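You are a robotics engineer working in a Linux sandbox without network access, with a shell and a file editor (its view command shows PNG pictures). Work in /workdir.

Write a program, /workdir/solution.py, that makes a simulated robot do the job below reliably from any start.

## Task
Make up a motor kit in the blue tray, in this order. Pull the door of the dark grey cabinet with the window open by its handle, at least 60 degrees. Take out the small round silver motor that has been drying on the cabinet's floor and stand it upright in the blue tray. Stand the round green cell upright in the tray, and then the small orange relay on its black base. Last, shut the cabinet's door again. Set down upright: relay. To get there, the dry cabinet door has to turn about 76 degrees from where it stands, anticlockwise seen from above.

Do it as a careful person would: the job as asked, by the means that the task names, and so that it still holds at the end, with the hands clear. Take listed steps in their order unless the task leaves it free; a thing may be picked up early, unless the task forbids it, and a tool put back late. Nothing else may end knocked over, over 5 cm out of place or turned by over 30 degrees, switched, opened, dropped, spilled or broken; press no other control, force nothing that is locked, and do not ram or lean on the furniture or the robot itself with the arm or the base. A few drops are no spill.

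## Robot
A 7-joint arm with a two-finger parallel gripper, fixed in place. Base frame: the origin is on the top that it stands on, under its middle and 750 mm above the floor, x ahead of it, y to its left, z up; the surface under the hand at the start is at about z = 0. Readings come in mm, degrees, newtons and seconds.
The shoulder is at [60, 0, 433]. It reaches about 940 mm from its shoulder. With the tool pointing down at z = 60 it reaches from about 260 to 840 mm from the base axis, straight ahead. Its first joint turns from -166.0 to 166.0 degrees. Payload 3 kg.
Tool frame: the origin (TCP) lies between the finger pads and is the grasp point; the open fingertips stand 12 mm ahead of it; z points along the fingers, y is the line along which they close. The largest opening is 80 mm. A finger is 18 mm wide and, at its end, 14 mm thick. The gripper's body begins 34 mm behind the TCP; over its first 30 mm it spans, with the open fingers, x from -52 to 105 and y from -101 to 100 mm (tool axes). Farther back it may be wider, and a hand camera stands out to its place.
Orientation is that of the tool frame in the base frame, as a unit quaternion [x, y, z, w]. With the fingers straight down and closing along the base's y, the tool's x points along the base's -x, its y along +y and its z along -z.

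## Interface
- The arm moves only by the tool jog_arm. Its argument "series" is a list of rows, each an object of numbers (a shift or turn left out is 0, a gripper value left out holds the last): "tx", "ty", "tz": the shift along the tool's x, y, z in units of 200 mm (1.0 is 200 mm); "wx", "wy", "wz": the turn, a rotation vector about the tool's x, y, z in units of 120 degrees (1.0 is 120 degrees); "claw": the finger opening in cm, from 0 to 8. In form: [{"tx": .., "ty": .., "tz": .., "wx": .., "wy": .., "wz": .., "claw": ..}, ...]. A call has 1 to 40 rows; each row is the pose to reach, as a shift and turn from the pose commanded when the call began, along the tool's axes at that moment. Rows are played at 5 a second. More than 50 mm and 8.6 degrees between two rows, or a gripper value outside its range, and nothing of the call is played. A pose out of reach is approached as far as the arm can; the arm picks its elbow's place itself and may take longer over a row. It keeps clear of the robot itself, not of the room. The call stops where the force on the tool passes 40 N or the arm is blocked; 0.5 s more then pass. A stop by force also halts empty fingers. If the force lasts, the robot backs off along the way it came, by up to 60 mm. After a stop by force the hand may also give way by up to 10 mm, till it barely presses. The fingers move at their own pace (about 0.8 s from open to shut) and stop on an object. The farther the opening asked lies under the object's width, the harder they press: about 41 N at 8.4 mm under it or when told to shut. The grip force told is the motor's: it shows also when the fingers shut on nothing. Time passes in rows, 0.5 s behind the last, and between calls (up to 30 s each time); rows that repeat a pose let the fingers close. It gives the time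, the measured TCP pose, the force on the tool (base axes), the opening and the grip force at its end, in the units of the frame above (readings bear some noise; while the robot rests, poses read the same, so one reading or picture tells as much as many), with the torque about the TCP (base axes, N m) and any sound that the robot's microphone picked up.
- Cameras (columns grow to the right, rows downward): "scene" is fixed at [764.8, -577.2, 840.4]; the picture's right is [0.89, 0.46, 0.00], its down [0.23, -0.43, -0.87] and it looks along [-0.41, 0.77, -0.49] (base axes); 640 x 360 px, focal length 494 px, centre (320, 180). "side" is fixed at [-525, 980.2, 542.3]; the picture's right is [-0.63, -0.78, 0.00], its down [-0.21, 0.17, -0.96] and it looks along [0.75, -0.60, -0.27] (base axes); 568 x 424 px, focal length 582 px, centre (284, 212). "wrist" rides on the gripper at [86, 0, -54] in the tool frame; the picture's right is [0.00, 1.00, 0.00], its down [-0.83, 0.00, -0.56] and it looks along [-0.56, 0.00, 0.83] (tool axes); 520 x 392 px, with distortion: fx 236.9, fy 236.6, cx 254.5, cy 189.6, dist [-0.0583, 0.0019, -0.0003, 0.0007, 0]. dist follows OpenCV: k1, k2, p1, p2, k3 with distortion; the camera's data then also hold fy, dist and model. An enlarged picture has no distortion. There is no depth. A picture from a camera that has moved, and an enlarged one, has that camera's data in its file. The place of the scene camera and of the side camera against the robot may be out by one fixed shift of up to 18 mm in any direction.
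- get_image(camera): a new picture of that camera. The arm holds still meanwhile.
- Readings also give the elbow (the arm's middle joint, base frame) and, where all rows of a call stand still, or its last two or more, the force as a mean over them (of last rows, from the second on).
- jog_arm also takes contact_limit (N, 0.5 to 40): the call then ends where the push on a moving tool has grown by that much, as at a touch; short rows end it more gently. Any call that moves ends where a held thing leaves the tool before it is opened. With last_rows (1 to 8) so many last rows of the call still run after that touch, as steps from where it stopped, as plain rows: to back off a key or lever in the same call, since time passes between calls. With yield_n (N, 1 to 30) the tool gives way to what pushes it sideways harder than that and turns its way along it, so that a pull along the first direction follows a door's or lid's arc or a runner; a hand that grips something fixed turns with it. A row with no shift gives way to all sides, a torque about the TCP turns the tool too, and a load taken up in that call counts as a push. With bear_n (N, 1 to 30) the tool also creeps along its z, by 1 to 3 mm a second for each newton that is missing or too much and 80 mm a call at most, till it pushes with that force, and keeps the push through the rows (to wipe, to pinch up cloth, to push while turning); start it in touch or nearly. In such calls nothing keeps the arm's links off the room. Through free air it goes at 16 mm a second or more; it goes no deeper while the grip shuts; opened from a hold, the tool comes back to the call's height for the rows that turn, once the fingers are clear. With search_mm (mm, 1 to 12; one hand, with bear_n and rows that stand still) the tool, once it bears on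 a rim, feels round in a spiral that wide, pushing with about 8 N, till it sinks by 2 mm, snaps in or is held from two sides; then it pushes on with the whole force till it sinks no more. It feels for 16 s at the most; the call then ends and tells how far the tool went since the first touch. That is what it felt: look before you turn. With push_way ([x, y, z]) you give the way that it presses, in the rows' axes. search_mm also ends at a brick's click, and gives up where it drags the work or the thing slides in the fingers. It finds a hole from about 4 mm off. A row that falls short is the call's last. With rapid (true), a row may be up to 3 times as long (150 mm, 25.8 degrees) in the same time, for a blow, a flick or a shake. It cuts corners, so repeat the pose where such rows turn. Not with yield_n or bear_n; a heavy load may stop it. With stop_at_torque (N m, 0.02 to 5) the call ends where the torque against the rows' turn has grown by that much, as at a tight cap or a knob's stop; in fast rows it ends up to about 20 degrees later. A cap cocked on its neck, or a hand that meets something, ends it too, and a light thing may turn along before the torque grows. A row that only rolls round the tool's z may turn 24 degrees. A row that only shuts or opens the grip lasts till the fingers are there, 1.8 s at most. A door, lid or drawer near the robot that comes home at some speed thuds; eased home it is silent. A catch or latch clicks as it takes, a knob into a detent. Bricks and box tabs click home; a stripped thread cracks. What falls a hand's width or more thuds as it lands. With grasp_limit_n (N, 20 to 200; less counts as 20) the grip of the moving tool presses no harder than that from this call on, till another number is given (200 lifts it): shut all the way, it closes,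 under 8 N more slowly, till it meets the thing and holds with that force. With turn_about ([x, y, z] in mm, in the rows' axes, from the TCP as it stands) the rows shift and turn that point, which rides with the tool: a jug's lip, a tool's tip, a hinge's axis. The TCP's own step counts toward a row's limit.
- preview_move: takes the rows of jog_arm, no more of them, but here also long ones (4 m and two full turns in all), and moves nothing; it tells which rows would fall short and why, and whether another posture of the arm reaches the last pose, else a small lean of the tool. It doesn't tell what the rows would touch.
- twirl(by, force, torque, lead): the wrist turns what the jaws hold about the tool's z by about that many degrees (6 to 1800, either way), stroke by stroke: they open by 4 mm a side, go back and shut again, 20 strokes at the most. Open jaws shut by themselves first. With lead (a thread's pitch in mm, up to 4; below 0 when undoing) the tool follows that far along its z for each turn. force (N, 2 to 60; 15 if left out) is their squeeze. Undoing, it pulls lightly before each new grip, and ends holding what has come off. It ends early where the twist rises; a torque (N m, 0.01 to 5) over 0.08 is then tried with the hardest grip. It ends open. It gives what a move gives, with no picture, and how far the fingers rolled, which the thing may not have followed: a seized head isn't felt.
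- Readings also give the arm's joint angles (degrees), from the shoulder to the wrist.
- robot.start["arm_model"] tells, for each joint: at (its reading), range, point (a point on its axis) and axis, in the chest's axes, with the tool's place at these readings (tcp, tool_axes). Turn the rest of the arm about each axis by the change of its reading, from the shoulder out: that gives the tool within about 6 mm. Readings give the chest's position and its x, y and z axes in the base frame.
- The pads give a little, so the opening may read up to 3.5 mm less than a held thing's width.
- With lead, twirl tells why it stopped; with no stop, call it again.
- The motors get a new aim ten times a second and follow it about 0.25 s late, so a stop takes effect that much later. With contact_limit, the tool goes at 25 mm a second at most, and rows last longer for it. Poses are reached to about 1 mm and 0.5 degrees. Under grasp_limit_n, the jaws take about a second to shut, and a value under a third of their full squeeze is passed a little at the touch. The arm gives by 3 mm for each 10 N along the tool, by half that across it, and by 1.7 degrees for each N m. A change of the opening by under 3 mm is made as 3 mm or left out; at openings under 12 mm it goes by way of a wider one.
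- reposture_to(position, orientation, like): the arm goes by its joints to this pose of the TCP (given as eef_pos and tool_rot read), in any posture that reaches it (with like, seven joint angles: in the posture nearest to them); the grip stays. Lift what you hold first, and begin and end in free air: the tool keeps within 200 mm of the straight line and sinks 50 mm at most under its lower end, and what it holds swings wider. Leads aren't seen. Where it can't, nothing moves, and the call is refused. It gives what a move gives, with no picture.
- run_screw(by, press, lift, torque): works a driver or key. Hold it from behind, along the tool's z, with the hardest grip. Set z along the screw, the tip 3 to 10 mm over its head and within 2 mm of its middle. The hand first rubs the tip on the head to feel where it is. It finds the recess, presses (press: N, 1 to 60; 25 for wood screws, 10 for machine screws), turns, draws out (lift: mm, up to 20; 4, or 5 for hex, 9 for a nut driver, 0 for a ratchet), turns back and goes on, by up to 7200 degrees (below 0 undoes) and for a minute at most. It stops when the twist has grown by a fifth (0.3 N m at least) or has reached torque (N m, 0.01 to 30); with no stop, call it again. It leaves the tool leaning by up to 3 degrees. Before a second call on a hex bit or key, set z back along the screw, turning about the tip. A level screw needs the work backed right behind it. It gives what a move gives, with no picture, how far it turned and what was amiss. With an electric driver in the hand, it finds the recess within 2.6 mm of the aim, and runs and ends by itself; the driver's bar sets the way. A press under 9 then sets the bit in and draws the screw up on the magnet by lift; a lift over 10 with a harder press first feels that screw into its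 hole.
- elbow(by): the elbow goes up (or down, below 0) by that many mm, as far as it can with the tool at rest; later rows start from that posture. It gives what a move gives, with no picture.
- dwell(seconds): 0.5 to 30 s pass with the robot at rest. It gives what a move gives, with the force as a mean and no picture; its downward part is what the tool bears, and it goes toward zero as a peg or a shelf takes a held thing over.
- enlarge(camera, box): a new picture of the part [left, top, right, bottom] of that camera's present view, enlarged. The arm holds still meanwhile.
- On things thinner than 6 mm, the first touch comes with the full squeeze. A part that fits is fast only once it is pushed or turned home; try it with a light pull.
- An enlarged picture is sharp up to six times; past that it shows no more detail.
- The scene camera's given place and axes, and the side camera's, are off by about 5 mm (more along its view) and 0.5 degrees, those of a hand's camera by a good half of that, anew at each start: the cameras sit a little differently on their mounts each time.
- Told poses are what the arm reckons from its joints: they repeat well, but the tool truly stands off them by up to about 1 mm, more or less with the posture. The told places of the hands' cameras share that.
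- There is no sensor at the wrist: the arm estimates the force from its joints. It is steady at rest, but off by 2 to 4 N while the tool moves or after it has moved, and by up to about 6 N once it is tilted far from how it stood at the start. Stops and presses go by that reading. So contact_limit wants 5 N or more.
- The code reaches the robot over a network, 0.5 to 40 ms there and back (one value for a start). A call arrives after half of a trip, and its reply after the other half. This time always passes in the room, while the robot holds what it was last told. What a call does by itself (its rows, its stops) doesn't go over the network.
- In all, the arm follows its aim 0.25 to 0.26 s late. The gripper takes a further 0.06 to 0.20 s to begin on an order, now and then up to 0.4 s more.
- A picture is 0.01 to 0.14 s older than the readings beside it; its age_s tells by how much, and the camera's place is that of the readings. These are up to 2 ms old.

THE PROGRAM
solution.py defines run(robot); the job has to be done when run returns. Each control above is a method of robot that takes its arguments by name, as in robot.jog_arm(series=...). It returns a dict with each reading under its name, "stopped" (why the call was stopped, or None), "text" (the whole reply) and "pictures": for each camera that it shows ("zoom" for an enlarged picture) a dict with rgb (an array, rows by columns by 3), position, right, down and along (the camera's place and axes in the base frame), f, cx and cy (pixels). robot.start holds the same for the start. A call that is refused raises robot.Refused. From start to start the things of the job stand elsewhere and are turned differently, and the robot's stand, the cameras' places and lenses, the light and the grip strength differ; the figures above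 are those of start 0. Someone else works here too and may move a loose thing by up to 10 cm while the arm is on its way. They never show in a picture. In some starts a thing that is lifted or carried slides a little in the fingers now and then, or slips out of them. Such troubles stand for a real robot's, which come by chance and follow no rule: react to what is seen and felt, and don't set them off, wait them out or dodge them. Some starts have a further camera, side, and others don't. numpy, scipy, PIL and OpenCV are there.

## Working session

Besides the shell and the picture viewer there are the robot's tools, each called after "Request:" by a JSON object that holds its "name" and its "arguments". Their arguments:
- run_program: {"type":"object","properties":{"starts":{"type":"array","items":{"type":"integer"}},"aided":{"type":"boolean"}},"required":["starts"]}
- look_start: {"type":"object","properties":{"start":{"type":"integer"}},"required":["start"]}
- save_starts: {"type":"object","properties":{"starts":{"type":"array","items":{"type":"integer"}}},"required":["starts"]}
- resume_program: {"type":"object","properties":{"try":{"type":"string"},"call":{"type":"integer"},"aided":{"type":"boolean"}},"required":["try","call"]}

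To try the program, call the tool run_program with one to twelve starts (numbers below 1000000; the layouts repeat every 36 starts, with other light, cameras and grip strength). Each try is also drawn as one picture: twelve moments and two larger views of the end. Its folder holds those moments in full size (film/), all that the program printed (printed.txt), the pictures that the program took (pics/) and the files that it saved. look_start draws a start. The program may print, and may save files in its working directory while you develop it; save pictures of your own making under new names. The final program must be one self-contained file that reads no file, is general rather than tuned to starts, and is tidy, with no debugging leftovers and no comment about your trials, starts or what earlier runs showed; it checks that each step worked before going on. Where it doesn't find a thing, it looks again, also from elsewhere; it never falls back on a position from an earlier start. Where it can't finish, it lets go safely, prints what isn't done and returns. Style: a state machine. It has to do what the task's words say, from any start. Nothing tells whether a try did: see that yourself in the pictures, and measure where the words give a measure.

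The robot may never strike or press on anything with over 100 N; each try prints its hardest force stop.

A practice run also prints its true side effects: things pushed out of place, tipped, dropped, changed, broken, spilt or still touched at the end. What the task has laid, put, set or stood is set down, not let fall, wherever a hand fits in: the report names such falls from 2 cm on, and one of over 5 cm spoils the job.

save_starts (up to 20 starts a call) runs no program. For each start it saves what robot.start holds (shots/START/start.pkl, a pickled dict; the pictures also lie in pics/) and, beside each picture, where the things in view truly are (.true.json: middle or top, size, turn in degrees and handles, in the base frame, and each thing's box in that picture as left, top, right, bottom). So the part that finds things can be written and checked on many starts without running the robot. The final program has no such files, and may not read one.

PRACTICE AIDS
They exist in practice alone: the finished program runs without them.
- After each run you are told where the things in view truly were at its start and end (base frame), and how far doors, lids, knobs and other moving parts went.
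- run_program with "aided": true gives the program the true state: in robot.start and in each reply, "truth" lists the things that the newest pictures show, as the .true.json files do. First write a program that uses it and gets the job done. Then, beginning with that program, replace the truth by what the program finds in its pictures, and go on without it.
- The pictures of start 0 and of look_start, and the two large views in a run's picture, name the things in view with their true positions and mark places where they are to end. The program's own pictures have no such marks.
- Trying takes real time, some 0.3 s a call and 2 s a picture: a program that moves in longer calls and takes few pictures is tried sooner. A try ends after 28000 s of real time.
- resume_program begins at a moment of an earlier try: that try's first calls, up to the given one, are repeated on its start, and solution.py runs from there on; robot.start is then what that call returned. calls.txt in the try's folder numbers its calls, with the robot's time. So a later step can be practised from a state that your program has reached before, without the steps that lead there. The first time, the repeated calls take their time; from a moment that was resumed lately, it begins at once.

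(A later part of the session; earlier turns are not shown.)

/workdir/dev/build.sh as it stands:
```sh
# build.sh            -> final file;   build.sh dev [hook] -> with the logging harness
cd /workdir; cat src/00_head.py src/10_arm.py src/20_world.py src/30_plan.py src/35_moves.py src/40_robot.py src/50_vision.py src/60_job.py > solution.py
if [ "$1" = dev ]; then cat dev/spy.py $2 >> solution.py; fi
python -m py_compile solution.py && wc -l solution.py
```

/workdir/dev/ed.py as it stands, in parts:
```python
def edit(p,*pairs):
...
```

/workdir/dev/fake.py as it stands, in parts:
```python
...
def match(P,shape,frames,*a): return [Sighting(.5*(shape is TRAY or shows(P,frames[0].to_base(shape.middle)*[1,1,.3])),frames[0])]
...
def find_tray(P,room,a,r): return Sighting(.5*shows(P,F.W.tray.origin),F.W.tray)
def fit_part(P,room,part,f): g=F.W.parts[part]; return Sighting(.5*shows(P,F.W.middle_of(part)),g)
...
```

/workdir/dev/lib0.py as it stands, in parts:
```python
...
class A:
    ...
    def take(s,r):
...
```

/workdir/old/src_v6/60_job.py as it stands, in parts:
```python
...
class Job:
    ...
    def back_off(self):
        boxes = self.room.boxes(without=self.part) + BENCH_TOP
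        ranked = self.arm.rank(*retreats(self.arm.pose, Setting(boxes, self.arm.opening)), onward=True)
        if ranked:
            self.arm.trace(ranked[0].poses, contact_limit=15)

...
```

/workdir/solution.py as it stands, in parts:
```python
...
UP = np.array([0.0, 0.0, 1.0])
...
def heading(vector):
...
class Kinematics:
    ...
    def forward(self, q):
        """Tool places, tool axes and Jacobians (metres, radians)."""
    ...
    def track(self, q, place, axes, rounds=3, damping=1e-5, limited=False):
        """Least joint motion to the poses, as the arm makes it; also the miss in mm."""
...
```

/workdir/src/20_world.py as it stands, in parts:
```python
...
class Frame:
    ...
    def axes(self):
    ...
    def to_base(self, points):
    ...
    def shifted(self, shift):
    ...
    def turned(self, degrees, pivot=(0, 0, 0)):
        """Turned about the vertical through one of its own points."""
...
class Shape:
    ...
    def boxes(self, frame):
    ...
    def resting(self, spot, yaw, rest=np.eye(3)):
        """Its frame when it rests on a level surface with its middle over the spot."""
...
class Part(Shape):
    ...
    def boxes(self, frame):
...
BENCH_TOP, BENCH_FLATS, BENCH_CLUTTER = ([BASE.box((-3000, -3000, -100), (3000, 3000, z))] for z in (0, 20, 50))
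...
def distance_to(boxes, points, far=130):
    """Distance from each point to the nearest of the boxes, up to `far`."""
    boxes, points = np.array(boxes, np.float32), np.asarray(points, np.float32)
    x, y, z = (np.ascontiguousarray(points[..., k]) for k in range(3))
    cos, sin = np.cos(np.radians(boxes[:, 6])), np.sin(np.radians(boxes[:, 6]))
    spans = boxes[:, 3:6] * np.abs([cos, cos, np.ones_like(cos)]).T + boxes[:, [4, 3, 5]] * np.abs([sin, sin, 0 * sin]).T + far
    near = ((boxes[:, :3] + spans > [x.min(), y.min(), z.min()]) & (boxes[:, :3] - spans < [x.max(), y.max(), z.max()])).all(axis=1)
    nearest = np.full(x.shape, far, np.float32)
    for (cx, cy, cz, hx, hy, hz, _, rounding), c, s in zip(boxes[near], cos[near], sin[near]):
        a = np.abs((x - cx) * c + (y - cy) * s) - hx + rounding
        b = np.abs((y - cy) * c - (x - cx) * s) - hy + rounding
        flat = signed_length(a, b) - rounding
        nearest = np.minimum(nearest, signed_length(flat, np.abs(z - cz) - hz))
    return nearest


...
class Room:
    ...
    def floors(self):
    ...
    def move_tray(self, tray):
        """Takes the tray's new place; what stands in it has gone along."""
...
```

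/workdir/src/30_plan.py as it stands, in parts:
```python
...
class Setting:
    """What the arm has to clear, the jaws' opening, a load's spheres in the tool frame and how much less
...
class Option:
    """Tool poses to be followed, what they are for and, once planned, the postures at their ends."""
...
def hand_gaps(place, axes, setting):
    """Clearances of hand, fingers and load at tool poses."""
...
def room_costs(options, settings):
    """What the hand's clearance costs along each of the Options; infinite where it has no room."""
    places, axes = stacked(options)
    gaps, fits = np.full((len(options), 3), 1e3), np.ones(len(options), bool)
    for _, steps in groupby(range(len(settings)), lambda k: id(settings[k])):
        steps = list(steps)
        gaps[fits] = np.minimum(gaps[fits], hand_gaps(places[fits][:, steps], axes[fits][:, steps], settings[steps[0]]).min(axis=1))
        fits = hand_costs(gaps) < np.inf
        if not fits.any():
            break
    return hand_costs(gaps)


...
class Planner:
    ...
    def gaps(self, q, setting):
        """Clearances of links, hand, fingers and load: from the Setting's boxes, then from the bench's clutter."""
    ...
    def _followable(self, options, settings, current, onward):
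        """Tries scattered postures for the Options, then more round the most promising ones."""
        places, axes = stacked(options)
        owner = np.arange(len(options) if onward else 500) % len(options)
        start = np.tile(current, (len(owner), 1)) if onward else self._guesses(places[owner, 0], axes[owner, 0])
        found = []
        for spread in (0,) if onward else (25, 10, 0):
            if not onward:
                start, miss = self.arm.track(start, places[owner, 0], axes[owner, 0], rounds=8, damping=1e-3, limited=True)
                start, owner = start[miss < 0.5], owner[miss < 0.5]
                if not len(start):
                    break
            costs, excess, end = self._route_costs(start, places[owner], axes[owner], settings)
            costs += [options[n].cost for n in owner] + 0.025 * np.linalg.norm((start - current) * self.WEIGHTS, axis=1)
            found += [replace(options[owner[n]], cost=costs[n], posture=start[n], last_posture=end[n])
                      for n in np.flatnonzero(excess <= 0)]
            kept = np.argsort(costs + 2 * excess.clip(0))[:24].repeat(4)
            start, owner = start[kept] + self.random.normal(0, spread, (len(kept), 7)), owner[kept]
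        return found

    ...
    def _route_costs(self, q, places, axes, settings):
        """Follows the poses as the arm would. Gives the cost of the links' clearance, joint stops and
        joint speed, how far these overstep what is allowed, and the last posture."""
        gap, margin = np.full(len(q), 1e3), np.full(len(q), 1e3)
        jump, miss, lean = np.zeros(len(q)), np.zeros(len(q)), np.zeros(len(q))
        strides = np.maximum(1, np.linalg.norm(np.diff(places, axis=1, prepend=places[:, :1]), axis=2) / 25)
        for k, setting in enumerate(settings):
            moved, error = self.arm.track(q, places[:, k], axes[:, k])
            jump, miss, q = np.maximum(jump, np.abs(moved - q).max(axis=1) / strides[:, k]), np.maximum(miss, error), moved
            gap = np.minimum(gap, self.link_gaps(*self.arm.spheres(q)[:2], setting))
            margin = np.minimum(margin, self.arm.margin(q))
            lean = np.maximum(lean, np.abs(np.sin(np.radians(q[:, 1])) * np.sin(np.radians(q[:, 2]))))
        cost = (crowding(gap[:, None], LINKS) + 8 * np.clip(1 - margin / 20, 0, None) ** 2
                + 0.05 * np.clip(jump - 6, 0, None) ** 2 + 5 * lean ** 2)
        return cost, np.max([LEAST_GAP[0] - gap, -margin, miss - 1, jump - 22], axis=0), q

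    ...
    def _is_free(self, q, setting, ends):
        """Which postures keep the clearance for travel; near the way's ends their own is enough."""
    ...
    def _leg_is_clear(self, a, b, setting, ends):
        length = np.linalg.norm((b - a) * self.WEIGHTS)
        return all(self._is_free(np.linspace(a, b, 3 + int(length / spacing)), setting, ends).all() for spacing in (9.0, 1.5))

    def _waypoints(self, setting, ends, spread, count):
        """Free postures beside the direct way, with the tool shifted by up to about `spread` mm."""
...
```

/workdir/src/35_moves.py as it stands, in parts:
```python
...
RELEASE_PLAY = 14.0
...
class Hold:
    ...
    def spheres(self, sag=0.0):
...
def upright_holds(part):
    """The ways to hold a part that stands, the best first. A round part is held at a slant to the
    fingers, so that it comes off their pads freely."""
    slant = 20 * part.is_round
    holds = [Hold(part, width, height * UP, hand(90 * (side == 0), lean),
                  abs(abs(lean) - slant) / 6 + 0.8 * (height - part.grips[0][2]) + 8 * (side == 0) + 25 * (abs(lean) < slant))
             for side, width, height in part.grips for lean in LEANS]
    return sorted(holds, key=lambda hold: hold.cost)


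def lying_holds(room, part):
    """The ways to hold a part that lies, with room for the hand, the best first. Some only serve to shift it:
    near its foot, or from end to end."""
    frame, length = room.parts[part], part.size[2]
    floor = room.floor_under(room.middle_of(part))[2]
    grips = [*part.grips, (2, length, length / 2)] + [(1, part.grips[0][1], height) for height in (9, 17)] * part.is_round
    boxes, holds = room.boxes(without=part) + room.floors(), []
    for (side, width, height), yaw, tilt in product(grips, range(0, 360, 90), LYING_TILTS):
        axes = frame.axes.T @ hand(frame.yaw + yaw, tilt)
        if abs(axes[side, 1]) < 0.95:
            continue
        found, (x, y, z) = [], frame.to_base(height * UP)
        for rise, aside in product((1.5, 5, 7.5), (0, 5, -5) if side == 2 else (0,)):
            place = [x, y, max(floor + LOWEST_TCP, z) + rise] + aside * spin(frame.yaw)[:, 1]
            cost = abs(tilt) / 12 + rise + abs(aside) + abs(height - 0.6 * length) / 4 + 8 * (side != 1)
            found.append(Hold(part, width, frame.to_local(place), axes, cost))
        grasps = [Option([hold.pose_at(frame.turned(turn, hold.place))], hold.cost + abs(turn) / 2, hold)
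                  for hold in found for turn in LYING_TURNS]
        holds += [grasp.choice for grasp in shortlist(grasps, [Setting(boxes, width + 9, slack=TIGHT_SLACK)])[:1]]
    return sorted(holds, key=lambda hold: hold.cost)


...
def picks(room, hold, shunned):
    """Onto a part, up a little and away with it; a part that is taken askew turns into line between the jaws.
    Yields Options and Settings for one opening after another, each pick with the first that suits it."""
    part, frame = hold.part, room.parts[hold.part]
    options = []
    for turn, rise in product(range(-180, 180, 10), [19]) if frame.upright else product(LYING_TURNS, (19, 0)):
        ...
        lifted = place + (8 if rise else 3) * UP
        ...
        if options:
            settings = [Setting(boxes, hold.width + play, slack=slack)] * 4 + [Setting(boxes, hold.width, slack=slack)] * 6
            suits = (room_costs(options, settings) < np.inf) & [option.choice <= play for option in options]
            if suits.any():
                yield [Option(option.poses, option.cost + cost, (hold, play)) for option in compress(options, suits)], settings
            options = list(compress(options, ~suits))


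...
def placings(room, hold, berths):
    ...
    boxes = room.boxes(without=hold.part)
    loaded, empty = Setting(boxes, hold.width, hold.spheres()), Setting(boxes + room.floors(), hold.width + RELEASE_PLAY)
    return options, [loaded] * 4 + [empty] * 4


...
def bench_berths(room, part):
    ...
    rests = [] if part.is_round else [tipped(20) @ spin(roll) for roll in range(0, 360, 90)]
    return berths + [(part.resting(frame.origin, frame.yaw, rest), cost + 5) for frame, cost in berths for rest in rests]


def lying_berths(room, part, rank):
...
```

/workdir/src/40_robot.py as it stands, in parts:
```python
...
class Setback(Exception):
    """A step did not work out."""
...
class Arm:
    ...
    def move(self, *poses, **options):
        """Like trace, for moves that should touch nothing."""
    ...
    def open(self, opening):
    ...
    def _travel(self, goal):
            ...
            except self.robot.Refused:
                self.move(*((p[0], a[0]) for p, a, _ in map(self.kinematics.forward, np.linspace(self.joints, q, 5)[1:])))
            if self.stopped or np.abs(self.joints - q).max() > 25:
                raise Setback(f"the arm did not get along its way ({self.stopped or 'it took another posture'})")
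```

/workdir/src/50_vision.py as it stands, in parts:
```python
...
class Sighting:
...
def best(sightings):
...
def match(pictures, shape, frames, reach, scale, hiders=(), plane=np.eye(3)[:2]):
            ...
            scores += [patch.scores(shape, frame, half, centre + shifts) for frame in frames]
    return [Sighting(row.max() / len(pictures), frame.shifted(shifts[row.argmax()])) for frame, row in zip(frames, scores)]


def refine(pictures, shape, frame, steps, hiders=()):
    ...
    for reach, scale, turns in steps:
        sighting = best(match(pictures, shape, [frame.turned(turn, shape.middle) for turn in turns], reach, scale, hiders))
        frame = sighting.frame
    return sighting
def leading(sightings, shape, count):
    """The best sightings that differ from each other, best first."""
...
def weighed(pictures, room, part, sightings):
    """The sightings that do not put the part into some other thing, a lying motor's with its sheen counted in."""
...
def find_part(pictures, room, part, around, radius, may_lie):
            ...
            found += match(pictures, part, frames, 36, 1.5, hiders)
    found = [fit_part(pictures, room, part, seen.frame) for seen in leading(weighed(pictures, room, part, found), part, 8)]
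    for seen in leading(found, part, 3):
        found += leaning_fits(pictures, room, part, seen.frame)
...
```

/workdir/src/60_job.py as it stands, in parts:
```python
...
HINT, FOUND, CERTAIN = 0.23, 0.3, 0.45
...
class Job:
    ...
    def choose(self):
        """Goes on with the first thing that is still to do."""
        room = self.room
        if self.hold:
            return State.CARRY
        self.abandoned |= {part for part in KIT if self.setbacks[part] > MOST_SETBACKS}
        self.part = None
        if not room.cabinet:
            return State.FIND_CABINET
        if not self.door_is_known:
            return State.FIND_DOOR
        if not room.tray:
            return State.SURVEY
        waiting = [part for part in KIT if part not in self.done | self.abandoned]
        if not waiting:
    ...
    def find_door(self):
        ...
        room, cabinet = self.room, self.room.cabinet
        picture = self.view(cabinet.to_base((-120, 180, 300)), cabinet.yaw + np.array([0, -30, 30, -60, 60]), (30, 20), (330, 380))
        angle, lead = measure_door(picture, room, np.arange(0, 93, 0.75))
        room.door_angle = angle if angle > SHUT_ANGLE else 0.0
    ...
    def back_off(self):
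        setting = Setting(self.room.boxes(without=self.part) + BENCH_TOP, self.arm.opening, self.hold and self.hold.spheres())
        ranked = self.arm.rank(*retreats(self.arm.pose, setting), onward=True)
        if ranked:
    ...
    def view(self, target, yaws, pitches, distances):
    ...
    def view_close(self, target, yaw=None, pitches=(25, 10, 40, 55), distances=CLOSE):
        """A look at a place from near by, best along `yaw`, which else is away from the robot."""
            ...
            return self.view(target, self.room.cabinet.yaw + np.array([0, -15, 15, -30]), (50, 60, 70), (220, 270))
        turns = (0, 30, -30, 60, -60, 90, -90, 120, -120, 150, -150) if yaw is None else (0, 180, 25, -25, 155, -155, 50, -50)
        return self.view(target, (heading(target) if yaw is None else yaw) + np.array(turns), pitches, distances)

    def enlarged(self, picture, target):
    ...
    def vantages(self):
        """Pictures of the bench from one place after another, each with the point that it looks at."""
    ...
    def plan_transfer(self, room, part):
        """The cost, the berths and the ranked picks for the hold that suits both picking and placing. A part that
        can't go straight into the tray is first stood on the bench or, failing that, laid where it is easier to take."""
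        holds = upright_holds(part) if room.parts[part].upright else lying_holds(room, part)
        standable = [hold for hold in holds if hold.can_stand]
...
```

```bash
cd /workdir && python - <<'EOF'
exec(open('dev/ed.py').read())
edit('src/20_world.py',
("""    spans = boxes[:, 3:6] * np.abs([cos, cos, np.ones_like(cos)]).T + boxes[:, [4, 3, 5]] * np.abs([sin, sin, 0 * sin]).T + far
    near = ((boxes[:, :3] + spans > [x.min(), y.min(), z.min()]) & (boxes[:, :3] - spans < [x.max(), y.max(), z.max()])).all(axis=1)
""","""    spans = (boxes[:, 3:6] * np.abs([cos, cos, np.ones_like(cos)]).T
             + boxes[:, [4, 3, 5]] * np.abs([sin, sin, np.zeros_like(sin)]).T + far)
    low, high = (x.min(), y.min(), z.min()), (x.max(), y.max(), z.max())
    near = ((boxes[:, :3] + spans > low) & (boxes[:, :3] - spans < high)).all(axis=1)
"""))
edit('src/30_plan.py',
("""        gaps[fits] = np.minimum(gaps[fits], hand_gaps(places[fits][:, steps], axes[fits][:, steps], settings[steps[0]]).min(axis=1))
""","""        along = hand_gaps(places[fits][:, steps], axes[fits][:, steps], settings[steps[0]])
        gaps[fits] = np.minimum(gaps[fits], along.min(axis=1))
"""),
("""                start, miss = self.arm.track(start, places[owner, 0], axes[owner, 0], rounds=8, damping=1e-3, limited=True)
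""","""                start, miss = self.arm.track(start, places[owner, 0], axes[owner, 0],
                                             rounds=8, damping=1e-3, limited=True)
"""),
("""            jump, miss, q = np.maximum(jump, np.abs(moved - q).max(axis=1) / strides[:, k]), np.maximum(miss, error), moved
""","""            jump = np.maximum(jump, np.abs(moved - q).max(axis=1) / strides[:, k])
            miss, q = np.maximum(miss, error), moved
"""),
("""        return all(self._is_free(np.linspace(a, b, 3 + int(length / spacing)), setting, ends).all() for spacing in (9.0, 1.5))
""","""        return all(self._is_free(np.linspace(a, b, 3 + int(length / spacing)), setting, ends).all()
                   for spacing in (9.0, 1.5))
"""))
edit('src/35_moves.py',
("""                  abs(abs(lean) - slant) / 6 + 0.8 * (height - part.grips[0][2]) + 8 * (side == 0) + 25 * (abs(lean) < slant))
""","""                  abs(abs(lean) - slant) / 6 + 25 * (abs(lean) < slant)
                  + 0.8 * (height - part.grips[0][2]) + 8 * (side == 0))
"""),
("""    grips = [*part.grips, (2, length, length / 2)] + [(1, part.grips[0][1], height) for height in (9, 17)] * part.is_round
""","""    grips = [*part.grips, (2, length, length / 2)]
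    grips += [(1, part.grips[0][1], height) for height in (9, 17) if part.is_round]
"""),
("""            settings = [Setting(boxes, hold.width + play, slack=slack)] * 4 + [Setting(boxes, hold.width, slack=slack)] * 6
""","""            opened, shut = (Setting(boxes, opening, slack=slack) for opening in (hold.width + play, hold.width))
            settings = [opened] * 4 + [shut] * 6
"""),
("""                yield [Option(option.poses, option.cost + cost, (hold, play)) for option in compress(options, suits)], settings
""","""                suited = compress(options, suits)
                yield [Option(option.poses, option.cost + cost, (hold, play)) for option in suited], settings
"""),
("""    loaded, empty = Setting(boxes, hold.width, hold.spheres()), Setting(boxes + room.floors(), hold.width + RELEASE_PLAY)
""","""    loaded = Setting(boxes, hold.width, hold.spheres())
    empty = Setting(boxes + room.floors(), hold.width + RELEASE_PLAY)
"""),
("""    return berths + [(part.resting(frame.origin, frame.yaw, rest), cost + 5) for frame, cost in berths for rest in rests]
""","""    return berths + [(part.resting(frame.origin, frame.yaw, rest), cost + 5)
                     for frame, cost in berths for rest in rests]
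"""))
edit('src/40_robot.py',
("""                self.move(*((p[0], a[0]) for p, a, _ in map(self.kinematics.forward, np.linspace(self.joints, q, 5)[1:])))
""","""                places, turns, _ = self.kinematics.forward(np.linspace(self.joints, q, 5)[1:])
                self.move(*zip(places, turns))
"""))
edit('src/50_vision.py',
("""    return [Sighting(row.max() / len(pictures), frame.shifted(shifts[row.argmax()])) for frame, row in zip(frames, scores)]
""","""    return [Sighting(row.max() / len(pictures), frame.shifted(shifts[row.argmax()]))
            for frame, row in zip(frames, scores)]
"""),
("""        sighting = best(match(pictures, shape, [frame.turned(turn, shape.middle) for turn in turns], reach, scale, hiders))
""","""        frames = [frame.turned(turn, shape.middle) for turn in turns]
        sighting = best(match(pictures, shape, frames, reach, scale, hiders))
"""),
("""    found = [fit_part(pictures, room, part, seen.frame) for seen in leading(weighed(pictures, room, part, found), part, 8)]
""","""    rough = leading(weighed(pictures, room, part, found), part, 8)
    found = [fit_part(pictures, room, part, seen.frame) for seen in rough]
"""))
edit('src/60_job.py',
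("""        picture = self.view(cabinet.to_base((-120, 180, 300)), cabinet.yaw + np.array([0, -30, 30, -60, 60]), (30, 20), (330, 380))
""","""        yaws = cabinet.yaw + np.array([0, -30, 30, -60, 60])
        picture = self.view(cabinet.to_base((-120, 180, 300)), yaws, (30, 20), (330, 380))
"""),
("""        setting = Setting(self.room.boxes(without=self.part) + BENCH_TOP, self.arm.opening, self.hold and self.hold.spheres())
""","""        boxes = self.room.boxes(without=self.part) + BENCH_TOP
        setting = Setting(boxes, self.arm.opening, self.hold and self.hold.spheres())
"""),
("""        turns = (0, 30, -30, 60, -60, 90, -90, 120, -120, 150, -150) if yaw is None else (0, 180, 25, -25, 155, -155, 50, -50)
        return self.view(target, (heading(target) if yaw is None else yaw) + np.array(turns), pitches, distances)
""","""        if yaw is None:
            yaws = heading(target) + np.array([0, 30, -30, 60, -60, 90, -90, 120, -120, 150, -150])
        else:
            yaws = yaw + np.array([0, 180, 25, -25, 155, -155, 50, -50])
        return self.view(target, yaws, pitches, distances)
"""),
("""        room = self.room
        picture = self.view_close(room.tray.to_base(15 * UP), pitches=(15, 30, 45))
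        seen = find_tray([picture], room, room.tray.origin, 150)
        if seen.score < CERTAIN:
            picture, seen = next(((picture, seen) for picture, target in self.vantages()
                                  for seen in [find_tray([picture], room, target, 500)] if seen.score > CERTAIN), (picture, None))
        if seen is None:
            raise Setback("the tray is not in sight")
        room.move_tray(seen.frame)
        return picture
""","""        room = self.room
        picture = self.view_close(room.tray.to_base(15 * UP), pitches=(15, 30, 45))
        seen = find_tray([picture], room, room.tray.origin, 150)
        further = self.vantages()
        while seen.score < CERTAIN:
            picture, target = next(further, (None, None))
            if picture is None:
                raise Setback("the tray is not in sight")
            seen = find_tray([picture], room, target, 500)
        room.move_tray(seen.frame)
        return picture
"""),
('''        """The cost, the berths and the ranked picks for the hold that suits both picking and placing. A part that
        can't go straight into the tray is first stood on the bench or, failing that, laid where it is easier to take."""''',
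'''        """The cost, the berths and the ranked picks for the hold that suits both picking and placing.
        A part that can't go straight into the tray is first stood on the bench or, failing that,
        laid where it is easier to take."""'''))
EOF
sh dev/build.sh; awk 'length>120' solution.py; cat dev/spy.py; cat dev/inject.py; sed -n 1,200p dev/fake.py
```

```text
1864 solution.py


# ---------------- dev harness (never part of the final file) ----------------
import pickle,time,sys as _sys,traceback
np.set_printoptions(suppress=True,linewidth=200,precision=1)
NAMES={'motor':'damp motor','cell':'cell with a tab','relay':'open relay'}
class Spy:
    def __init__(s,r): s.r=r; s.start=r.start; s.Refused=r.Refused; s.n=0; s.truth={}; s.data=[]; s.last=r.start; s.state=''; s.job=None; s.log=open('log.txt','w'); s.upd(r.start)
    def say(s,*a): print(*a,file=s.log,flush=True)
    def upd(s,r):
        for t in r.get('truth',[]):
            if 'top' not in t:
                o=s.truth.get(t['name'])
                if o and 'tilt' in t and (o['centre']!=t['centre'] or o['tilt']!=t['tilt']): s.say('   truth',t['name'],t['centre'],'yaw',t['yaw'],'tilt',t['tilt'],t.get('foot_top_z'))
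                s.truth[t['name']]=t
    def __getattr__(s,k):
        def f(**a):
            s.n+=1
            try: r=getattr(s.r,k)(**a)
            except s.Refused as e: s.say(s.n,k,'REFUSED',e); raise
            if k in('get_image','enlarge'):
                T={t['name']:t for t in r.get('truth',[]) if 'top' not in t}; s.upd(r); j=s.job; p=r['pictures']['zoom' if k=='enlarge' else a['camera']]
                s.data.append(dict(tag=('zoom ' if k=='enlarge' else '')+s.state,n=s.n,pic=p,seen=T,truth=dict(s.truth),last={k:s.last[k] for k in ('eef_pos','tool_rot','opening','joint angles')},corr=j.correction,
                    room=dict(cab=j.room.cabinet and (j.room.cabinet.origin,j.room.cabinet.yaw),door=j.room.door_angle,tray=j.room.tray and (j.room.tray.origin,j.room.tray.yaw),parts={q.name:(f.origin,f.yaw,f.rest) for q,f in j.room.parts.items()})))
                s.say(s.n,'PIC' if k=='get_image' else 'PICZ',len(s.data)-1)
            elif 'eef_pos' in r:
                s.last=r
                ex=[l for l in r['text'].split('\n') if l.startswith('heard')]
                s.say(s.n,k[:4],r['time'],np.array(r['eef_pos']),np.array(r['joint angles']).round(),'F',r['contact_force'],'w',r['opening'],r['grasp_force'],(r['stopped'] or '')[:70],ex or '', ('dq %.1f'%np.abs(np.array(a['like'])-r['joint angles']).max()) if 'like' in a else '')
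                s.upd(r)
            return r
        return f
def _desc(x):
    if isinstance(x,list): return '; '.join(map(_desc,x[:3]))
    if isinstance(x,Sighting): return '%.2f %s'%(x.score,x.frame and '%s %.1f%s'%(x.frame.origin,x.frame.yaw,'' if x.frame.upright else ' LYING%.0f'%np.degrees(np.arccos(x.frame.rest[2,2]))))
    if isinstance(x,Frame): return '%s %.0f'%(x.origin,x.yaw)
    return str(x)
def _watch(name):
    fn=globals()[name]
    def g(*a,**k):
        r=fn(*a,**k)
        if _sys._getframe(1).f_code.co_name not in ('<listcomp>','find_part','leaning_fits'): SPY.say('  ',name,*[p.name for p in a if isinstance(p,Part)],_desc(r))
        return r
    globals()[name]=g
for _n in 'cell_by_its_tab camera_correction locate_cabinet measure_cabinet measure_door find_tray fit_part find_part'.split(): _watch(_n)
def _state(name):
    fn=getattr(Job,name)
    def g(self):
        SPY.state=name+' '+(self.part.name if self.part else '')
        if name!='choose': SPY.say('STATE',SPY.state,self.hold and 'w%.0f %s lean %.0f'%(self.hold.width,self.hold.place,self.hold.lean) or '')
        try: return HOOKS.get(name,lambda j,f:f(j))(self,fn)
        except Setback as e: SPY.say('SETBACK',e); raise
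    setattr(Job,name,g)
HOOKS={}
for _s in State:
    if _s is not State.END: _state(_s.name.lower())
def run(robot):
    global SPY
    SPY=Spy(robot); SPY.job=j=Job(SPY); t=time.time()
    try: j.run()
    finally:
        SPY.say('real %.0f s'%(time.time()-t)); pickle.dump(SPY.data,open('data.pkl','wb'))


# ---- dev: drop a part on purpose to exercise the recovery; collect enlarged pictures ----
NATURAL=np.array([[313.5,318.1,470.9],[47.9,472.8,433.6],[79.5,403.0,415.4],[376.0,-307.2,427.0]])
INJ={}
def _plan(j):
    if not INJ:
        p=np.array(SPY.start['eef_pos']); r=np.random.default_rng(int(abs(p).sum()*10)+SEED)
        INJ.update(victim=None if np.linalg.norm(NATURAL-p,axis=1).min()<5 else KIT[r.choice(3,p=[.7,.3,0])],share=r.uniform(-.15,1.1))
        SPY.say('INJECT plan',INJ['victim'] and INJ['victim'].name,INJ['share'])
SEED=1
def _drop(j):
    INJ['victim']=None; a=j.arm; SPY.say('INJECT drop')
    SPY.jog_arm(series=[{'claw':7.5}]*2); a.held_width=None; SPY.jog_arm(series=[{'tz':-0.03}]*2); a._note(SPY.jog_arm(series=[{'claw':0.0}]*2))
    raise Setback('what the jaws held has slipped')
def _carry(j,fn):
    _plan(j)
    if j.hold.part is INJ['victim']:
        ranked=j.arm.rank(*carries(j.room,j.hold,j.arm.pose,j.berths),onward=True)
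        if ranked:
            P=ranked[0].poses[:-7]; k=int(np.clip(INJ['share'],0,1)*len(P))
            if k: j.arm.move(*P[:k])
            if j.arm.place[2]<95:
                up=(j.arm.place*[1,1,0]+95*UP,j.arm.axes)
                if j.arm.rank([Option([up])],[Setting(j.room.boxes(),80)],onward=True): j.arm.move(up)
        _drop(j)
    return fn(j)
HOOKS['carry']=_carry
# toy world for dry runs of planning + job logic. usage: fake.py mode starts...   mode: plain|slip|lie|move
import sys,time,io,contextlib,os,traceback; sys.path.insert(0,'/workdir/dev')
from util import *
exec(''.join(open(f'/workdir/src/{n}.py').read() for n in '00_head 10_arm 20_world 30_plan 35_moves 40_robot 50_vision 60_job'.split()))
NAMES={MOTOR:'damp motor',CELL:'cell with a tab',RELAY:'open relay'}
class Fake:
    class Refused(Exception): pass
    def __init__(s,n,mode):
        st,T=load(n%36); s.K=Kinematics(st); s.q=np.array(st['joint angles']); s.w=80; s.start=st; s.mode=mode; s.rng=np.random.default_rng(n); s.n=0; s.hops=0
        o,R=hframe(T); t=T.get('blue board tray'); c=t['centre'] if t else T['blue board tray_top']['top']; t=t or T['blue board tray_top']
        s.W=Room(Frame(o,heading(R[:,0])),0,Frame(np.array(c)*[1,1,0],t['yaw']),{p:Frame(np.array([*T[k]['centre'][:2],T[k]['foot_top_z'][0]],float),T[k]['yaw']) for p,k in NAMES.items()})
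        s.held=None; s.door=False; s.victim=KIT[s.rng.integers(3)] if mode!='plain' else None; s.count=s.rng.integers(3,45); s.notes=[]; s.path={}; s.hits={}
    def pose(s): p,R,_=s.K.forward(s.q); return p[0],R[0]
    def rep(s,stopped=None):
        p,R=s.pose(); s.n+=1; F=np.zeros(3); txt=''
        if s.door and s.W.door_angle<0.2: F=s.W.door.axes[:,0]*30*s.W.door_angle; txt='heard: click'
        return dict(eef_pos=p.tolist(),tool_rot=Rotation.from_matrix(R).as_quat().tolist(),contact_force=F.tolist(),opening=s.w,stopped=stopped,text=txt,**{'joint angles':s.q.tolist()})
    def carry(s):
        p,R=s.pose()
        if s.door: s.W.door_angle=wrap(heading(s.W.cabinet.to_local(p))-heading(HANDLE))
        if s.held:
            part,o,A=s.held; s.W.parts[part]=Frame(p+R@o,0,R@A); s.path.setdefault(part.name,[]).append(s.W.cabinet.to_local(s.W.middle_of(part)))
    def settle(s,part,lie=False,scatter=0):
        f=s.W.parts[part]; A=f.axes
        for _ in range(200):
            m=f.to_base(part.middle)+scatter*s.rng.normal(size=3); spot=s.W.floor_under(m)
            if lie: g=part.resting(spot,s.rng.uniform(0,360),part.lying_rests[s.rng.integers(len(part.lying_rests))])
            elif A[2,2]>0.85: g=part.resting(spot,heading(A[:,0]))
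            else: g=part.resting(spot,heading(A[:,2]),max(part.lying_rests,key=lambda r:r[2]@A[2]))
            if not scatter or (distance_to(s.W.boxes(without=part),g.to_base(part.corners)+[0,0,1]).min()>0.5 and s.W.cabinet.to_local(spot)[1]<355): break
        if lie and part.is_round and s.rng.random()<0.6:
            way=spin(g.yaw+90)[:,0]
            for _ in range(s.rng.integers(20,80)):
                h=g.shifted(way)
                if distance_to(s.W.boxes(without=part),h.to_base(part.corners)+[0,0,1]).min()<0.3:
                    for h in (g.turned(a,part.middle).shifted(way*.5) for a in (2,-2)):
                        if distance_to(s.W.boxes(without=part),h.to_base(part.corners)+[0,0,1]).min()>=0.3: break
                    else: break
                if s.W.cabinet.to_local(h.to_base(part.middle))[1]>350 or s.W.floor_under(h.to_base(part.middle))[2]!=spot[2]: break
                g=h; way=spin(g.yaw+90)[:,0]
        s.W.parts[part]=g
    def watch(s,q):
        c,rad,p,A=s.K.spheres(q); W=s.W; held=s.held and s.held[0]
        near=[k for k in W.parts if k is not held and np.linalg.norm(W.middle_of(k)-p[-1])>45]
        things=[(CABINET_WALLS,W.cabinet,'cab'),(TRAY_WALLS,W.tray,'tray'),(STAND_PLATE,BASE,'plate')]+[(k,W.parts[k],k.name) for k in near]+[(DOOR,W.door,'door')]
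        balls={'links':(c[:,4:],rad[4:])}
        for n,S in (('hand',np.array(HAND_SPHERES,float)),('fingers',finger_spheres(s.w))): balls[n]=(p[:,None]+S[:,:3]@A.swapaxes(1,2),S[:,3])
        if held:
            part,o,B=s.held; L=o+np.linspace(13,part.size[2]-12,4)[:,None]*B[:,2]; balls['load']=(p[:,None]+L@A.swapaxes(1,2),12)
        for shape,f,name in things:
            for n,(cc,r) in balls.items():
                g=(distance_to(shape.boxes(f),cc)-r).min()
                if g<s.hits.get(n+'-'+name,-1.5): s.hits[n+'-'+name]=round(float(g))
    def reposture_to(s,position,orientation,like): s.watch(np.linspace(s.q,like,8)); s.q=np.array(like); s.hops+=bool(s.held); s.top=max(getattr(s,'top',0),position[2]*bool(s.held)); s.carry(); return s.rep()
    def jog_arm(s,series,**k):
        assert 1<=len(series)<=40; p,R=s.pose(); last=np.zeros(6)
        for i,r in enumerate(series):
            v=np.array([r.get(n,0) for n in 'tx ty tz wx wy wz'.split()])*([200]*3+[120]*3)
            assert np.linalg.norm((v-last)[:3])<=50 and (Rotation.from_rotvec(v[3:],degrees=True)*Rotation.from_rotvec(last[3:],degrees=True).inv()).magnitude()<np.radians(8.6); last=v
            s.q=s.K.track(s.q,p+R@v[:3],R@Rotation.from_rotvec(v[3:],degrees=True).as_matrix())[0][0]; s.carry(); s.watch(s.q)
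            if s.held:
                part=s.held[0]; f=s.W.parts[part]
                if 'contact_limit' in k and v[:3]@R[2]<0 and f.to_base(part.corners)[:,2].min()<s.W.floor_under(f.origin)[2]-0.5: return s.rep('touch')
                if part is s.victim and s.mode in('slip','lie') and 'contact_limit' not in k:
                    s.count-=1
                    if s.count<0:
                        s.held=s.victim=None; s.w=0; s.settle(part,s.mode=='lie',25); g=s.W.parts[part]
                        s.notes.append('SLIP %s %s %.0f%s'%(part.name,s.W.cabinet.to_local(g.to_base(part.middle)).round(),wrap(g.yaw-s.W.cabinet.yaw),' tray' if s.W.in_tray(g.origin) else '')); return s.rep('left the tool')
            if s.w==0 and not s.held:
                P_=s.pose()[0]
                for part,f in s.W.parts.items():
                    m=f.to_base(part.middle); top=f.to_base(part.corners)[:,2].max()
                    if not f.upright and np.linalg.norm((P_-m)[:2])<10 and P_[2]-12<top:
                        if 'contact_limit' in k: return s.rep('touch')
                        d=(R@(np.array([series[-1].get(n,0) for n in ('tx','ty','tz')])))*[1,1,0]
                        if np.linalg.norm(d)>0.05 and not getattr(s,'rolled',0)==s.n: s.rolled=s.n; s.W.parts[part]=f.shifted(unit(d)*s.rng.uniform(7,16)); s.notes.append('ROLL')
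            if 'claw' in r and i==0:
                assert 0<=r['claw']<=8
                if r['claw']>0:
                    s.w=r['claw']*10; s.door=False; s.W.door_angle=max(0,s.W.door_angle)
                    if s.held: s.settle(s.held[0]); s.held=None
                else:
                    s.w=0
                    if np.linalg.norm((s.W.door.to_base(HANDLE)-p)[:2])<8 and p[2]>190: s.door=True; s.w=10
                    for part,f in s.W.parts.items():
                        l=f.to_local(p+6*R[:,2]*(not f.upright))
                        if np.hypot(*l[:2])<12.5 and 3<l[2]<part.size[2]+2: s.held=(part,(f.origin-p)@R,R.T@f.axes); s.w=part.size[2] if abs(f.axes[:,2]@R[:,1])>0.7 else 26 if part.is_round or abs(f.axes[:,0]@R[:,1])>0.7 else 15
        return s.rep()
    def get_image(s,camera):
        p,R=s.pose()
        if s.mode=='move' and s.victim and np.linalg.norm(s.W.middle_of(s.victim)-p)<85:
            part,f=s.victim,s.W.parts[s.victim]; s.victim=None
            for _ in range(300):
                g=f.shifted(spin(s.rng.uniform(0,360))[:,0]*s.rng.uniform(60,100)).turned(s.rng.normal(0,20)); l=s.W.cabinet.to_local(g.origin)
                if s.W.floor_under(g.origin)[2]==f.origin[2] and distance_to(s.W.boxes(without=part),g.origin[None]+[0,0,35])[0]>28 and l[1]<345 and (part is not MOTOR or l[0]>25): break
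            s.W.parts[part]=g; s.notes.append('MOVED %s %s'%(part.name,l.round()))
        c,n=np.cos(np.radians(34)),np.sin(np.radians(34))
        return dict(pictures={'wrist':dict(s.start['pictures']['wrist'],position=p+R@CAMERA_PLACE,right=R[:,1],down=R@[-c,0,-n],along=R@[-n,0,c])})
    def enlarge(s,camera,box):
        assert 0<=box[0]<box[2]<=520 and 0<=box[1]<box[3]<=392,box
        return dict(pictures={'zoom':s.get_image(camera)['pictures']['wrist']})
def cell_by_its_tab(p,room,f): return f
def shows(P,pt): return all(p.pixels(pt)[1] for p in P)
def camera_correction(*a): return np.zeros(3)
def locate_cabinet(P): return Sighting(.5,F.W.cabinet)
def match(P,shape,frames,*a): return [Sighting(.5*(shape is TRAY or shows(P,frames[0].to_base(shape.middle)*[1,1,.3])),frames[0])]
def measure_cabinet(p,g): return Sighting(.5,g)
def measure_door(p,room,angles): return F.W.door_angle,.5
def find_tray(P,room,a,r): return Sighting(.5*shows(P,F.W.tray.origin),F.W.tray)
def fit_part(P,room,part,f): g=F.W.parts[part]; return Sighting(.5*shows(P,F.W.middle_of(part)),g)
def find_part(P,room,part,a,r,lie):
    g=F.W.parts[part]; return [Sighting(.6,g)] if shows(P,F.W.middle_of(part)) and np.linalg.norm((F.W.middle_of(part)-a)[:2])<r+40 and (lie or g.upright) else []
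_pick,_carry,_swing=Job.pick,Job.carry,Job.swing_door
def carry(j):
    r=_carry(j); b=j.placing.choice; F.notes.append('%s(%.0f,%.0f,%d)%s %.0f z%.0f'%(j.part.name[0],j.hold.width,j.hold.place[2],j.hold.lean,'' if j.room.in_tray(b.origin) else 'STOOD' if b.upright else 'LAID',j.placing.cost,np.mean([p[0][2] for p in j.placing.poses[:21]])-j.placing.poses[-4][0][2] if len(j.placing.poses)>8 else -1)); return r
def swing(j,g): F.notes.append('door%d'%g); _swing(j,g)
Job.carry,Job.swing_door=carry,swing
if __name__=='__main__':
    for n in map(int,sys.argv[2:]):
        f=io.StringIO(); t=time.time(); F=Fake(n,sys.argv[1])
        with contextlib.redirect_stdout(f):
            try: run(F)
            except Exception: print(' '.join(traceback.format_exc().split('\n')[-4:]))
        ok=all(F.W.stands_in_tray(p) for p in KIT) and F.W.door_angle<1
        L=[l for l in f.getvalue().split('\n') if l and 'The kit stands' not in l and 'slipped' not in l]
        import pickle; pickle.dump((F.path,F.W.cabinet.to_local(F.W.tray.to_base(TRAY.corners)),F.W.cabinet.to_local(np.zeros(3))),open('/tmp/path_%d.pkl'%n,'wb'))
        print(n,'ok' if ok else 'FAIL','%.0fs'%(time.time()-t),F.n,'hops %d/%.0f'%(F.hops,F.top),'|',' | '.join(F.notes),dict(Counter(L)) or '','HIT %s'%F.hits if F.hits else '',flush=True)
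```

```bash
cd /workdir && cat /tmp/f_move_a.txt /tmp/f_move_b.txt | sort -n | cut -c1-200 | tail -n +16 | grep -vE "^[0-9]+ ok .*door0 \{'pick: the [a-z]+ is no longer where it was': 1\} $"; cat /tmp/f_move_a.txt /tmp/f_move_b.txt | wc -l; OMP_NUM_THREADS=1 python dev/fake.py lie 1 30; sh dev/build.sh
```

```text
16 ok 118s 121 hops 12/158 | door68 | m(27,24,29) 17 z51 | MOVED cell [-161.  183.   49.] | c(26,42,19) 9 z-1 | r(16,20,10) 24 z49 | door0  
19
1 ok 97s 136 hops 0/0 | door76 | m(27,24,29) 22 z49 | SLIP cell [-178.  257.   16.] 102 | c(50,25,90)LAID 24 z46 | c(26,42,69) 39 z48 | r(16,20,0) 21 z50 | door0  HIT {'load-tray': -12}
30 ok 84s 128 hops 0/0 | door76 | SLIP motor [ -6. 206.  13.] -88 | m(49,25,90)LAID 29 z46 | m(27,35,64) 35 z46 | c(26,31,19) 16 z48 | r(16,20,0) 13 z49 | door0  
1864 solution.py
```

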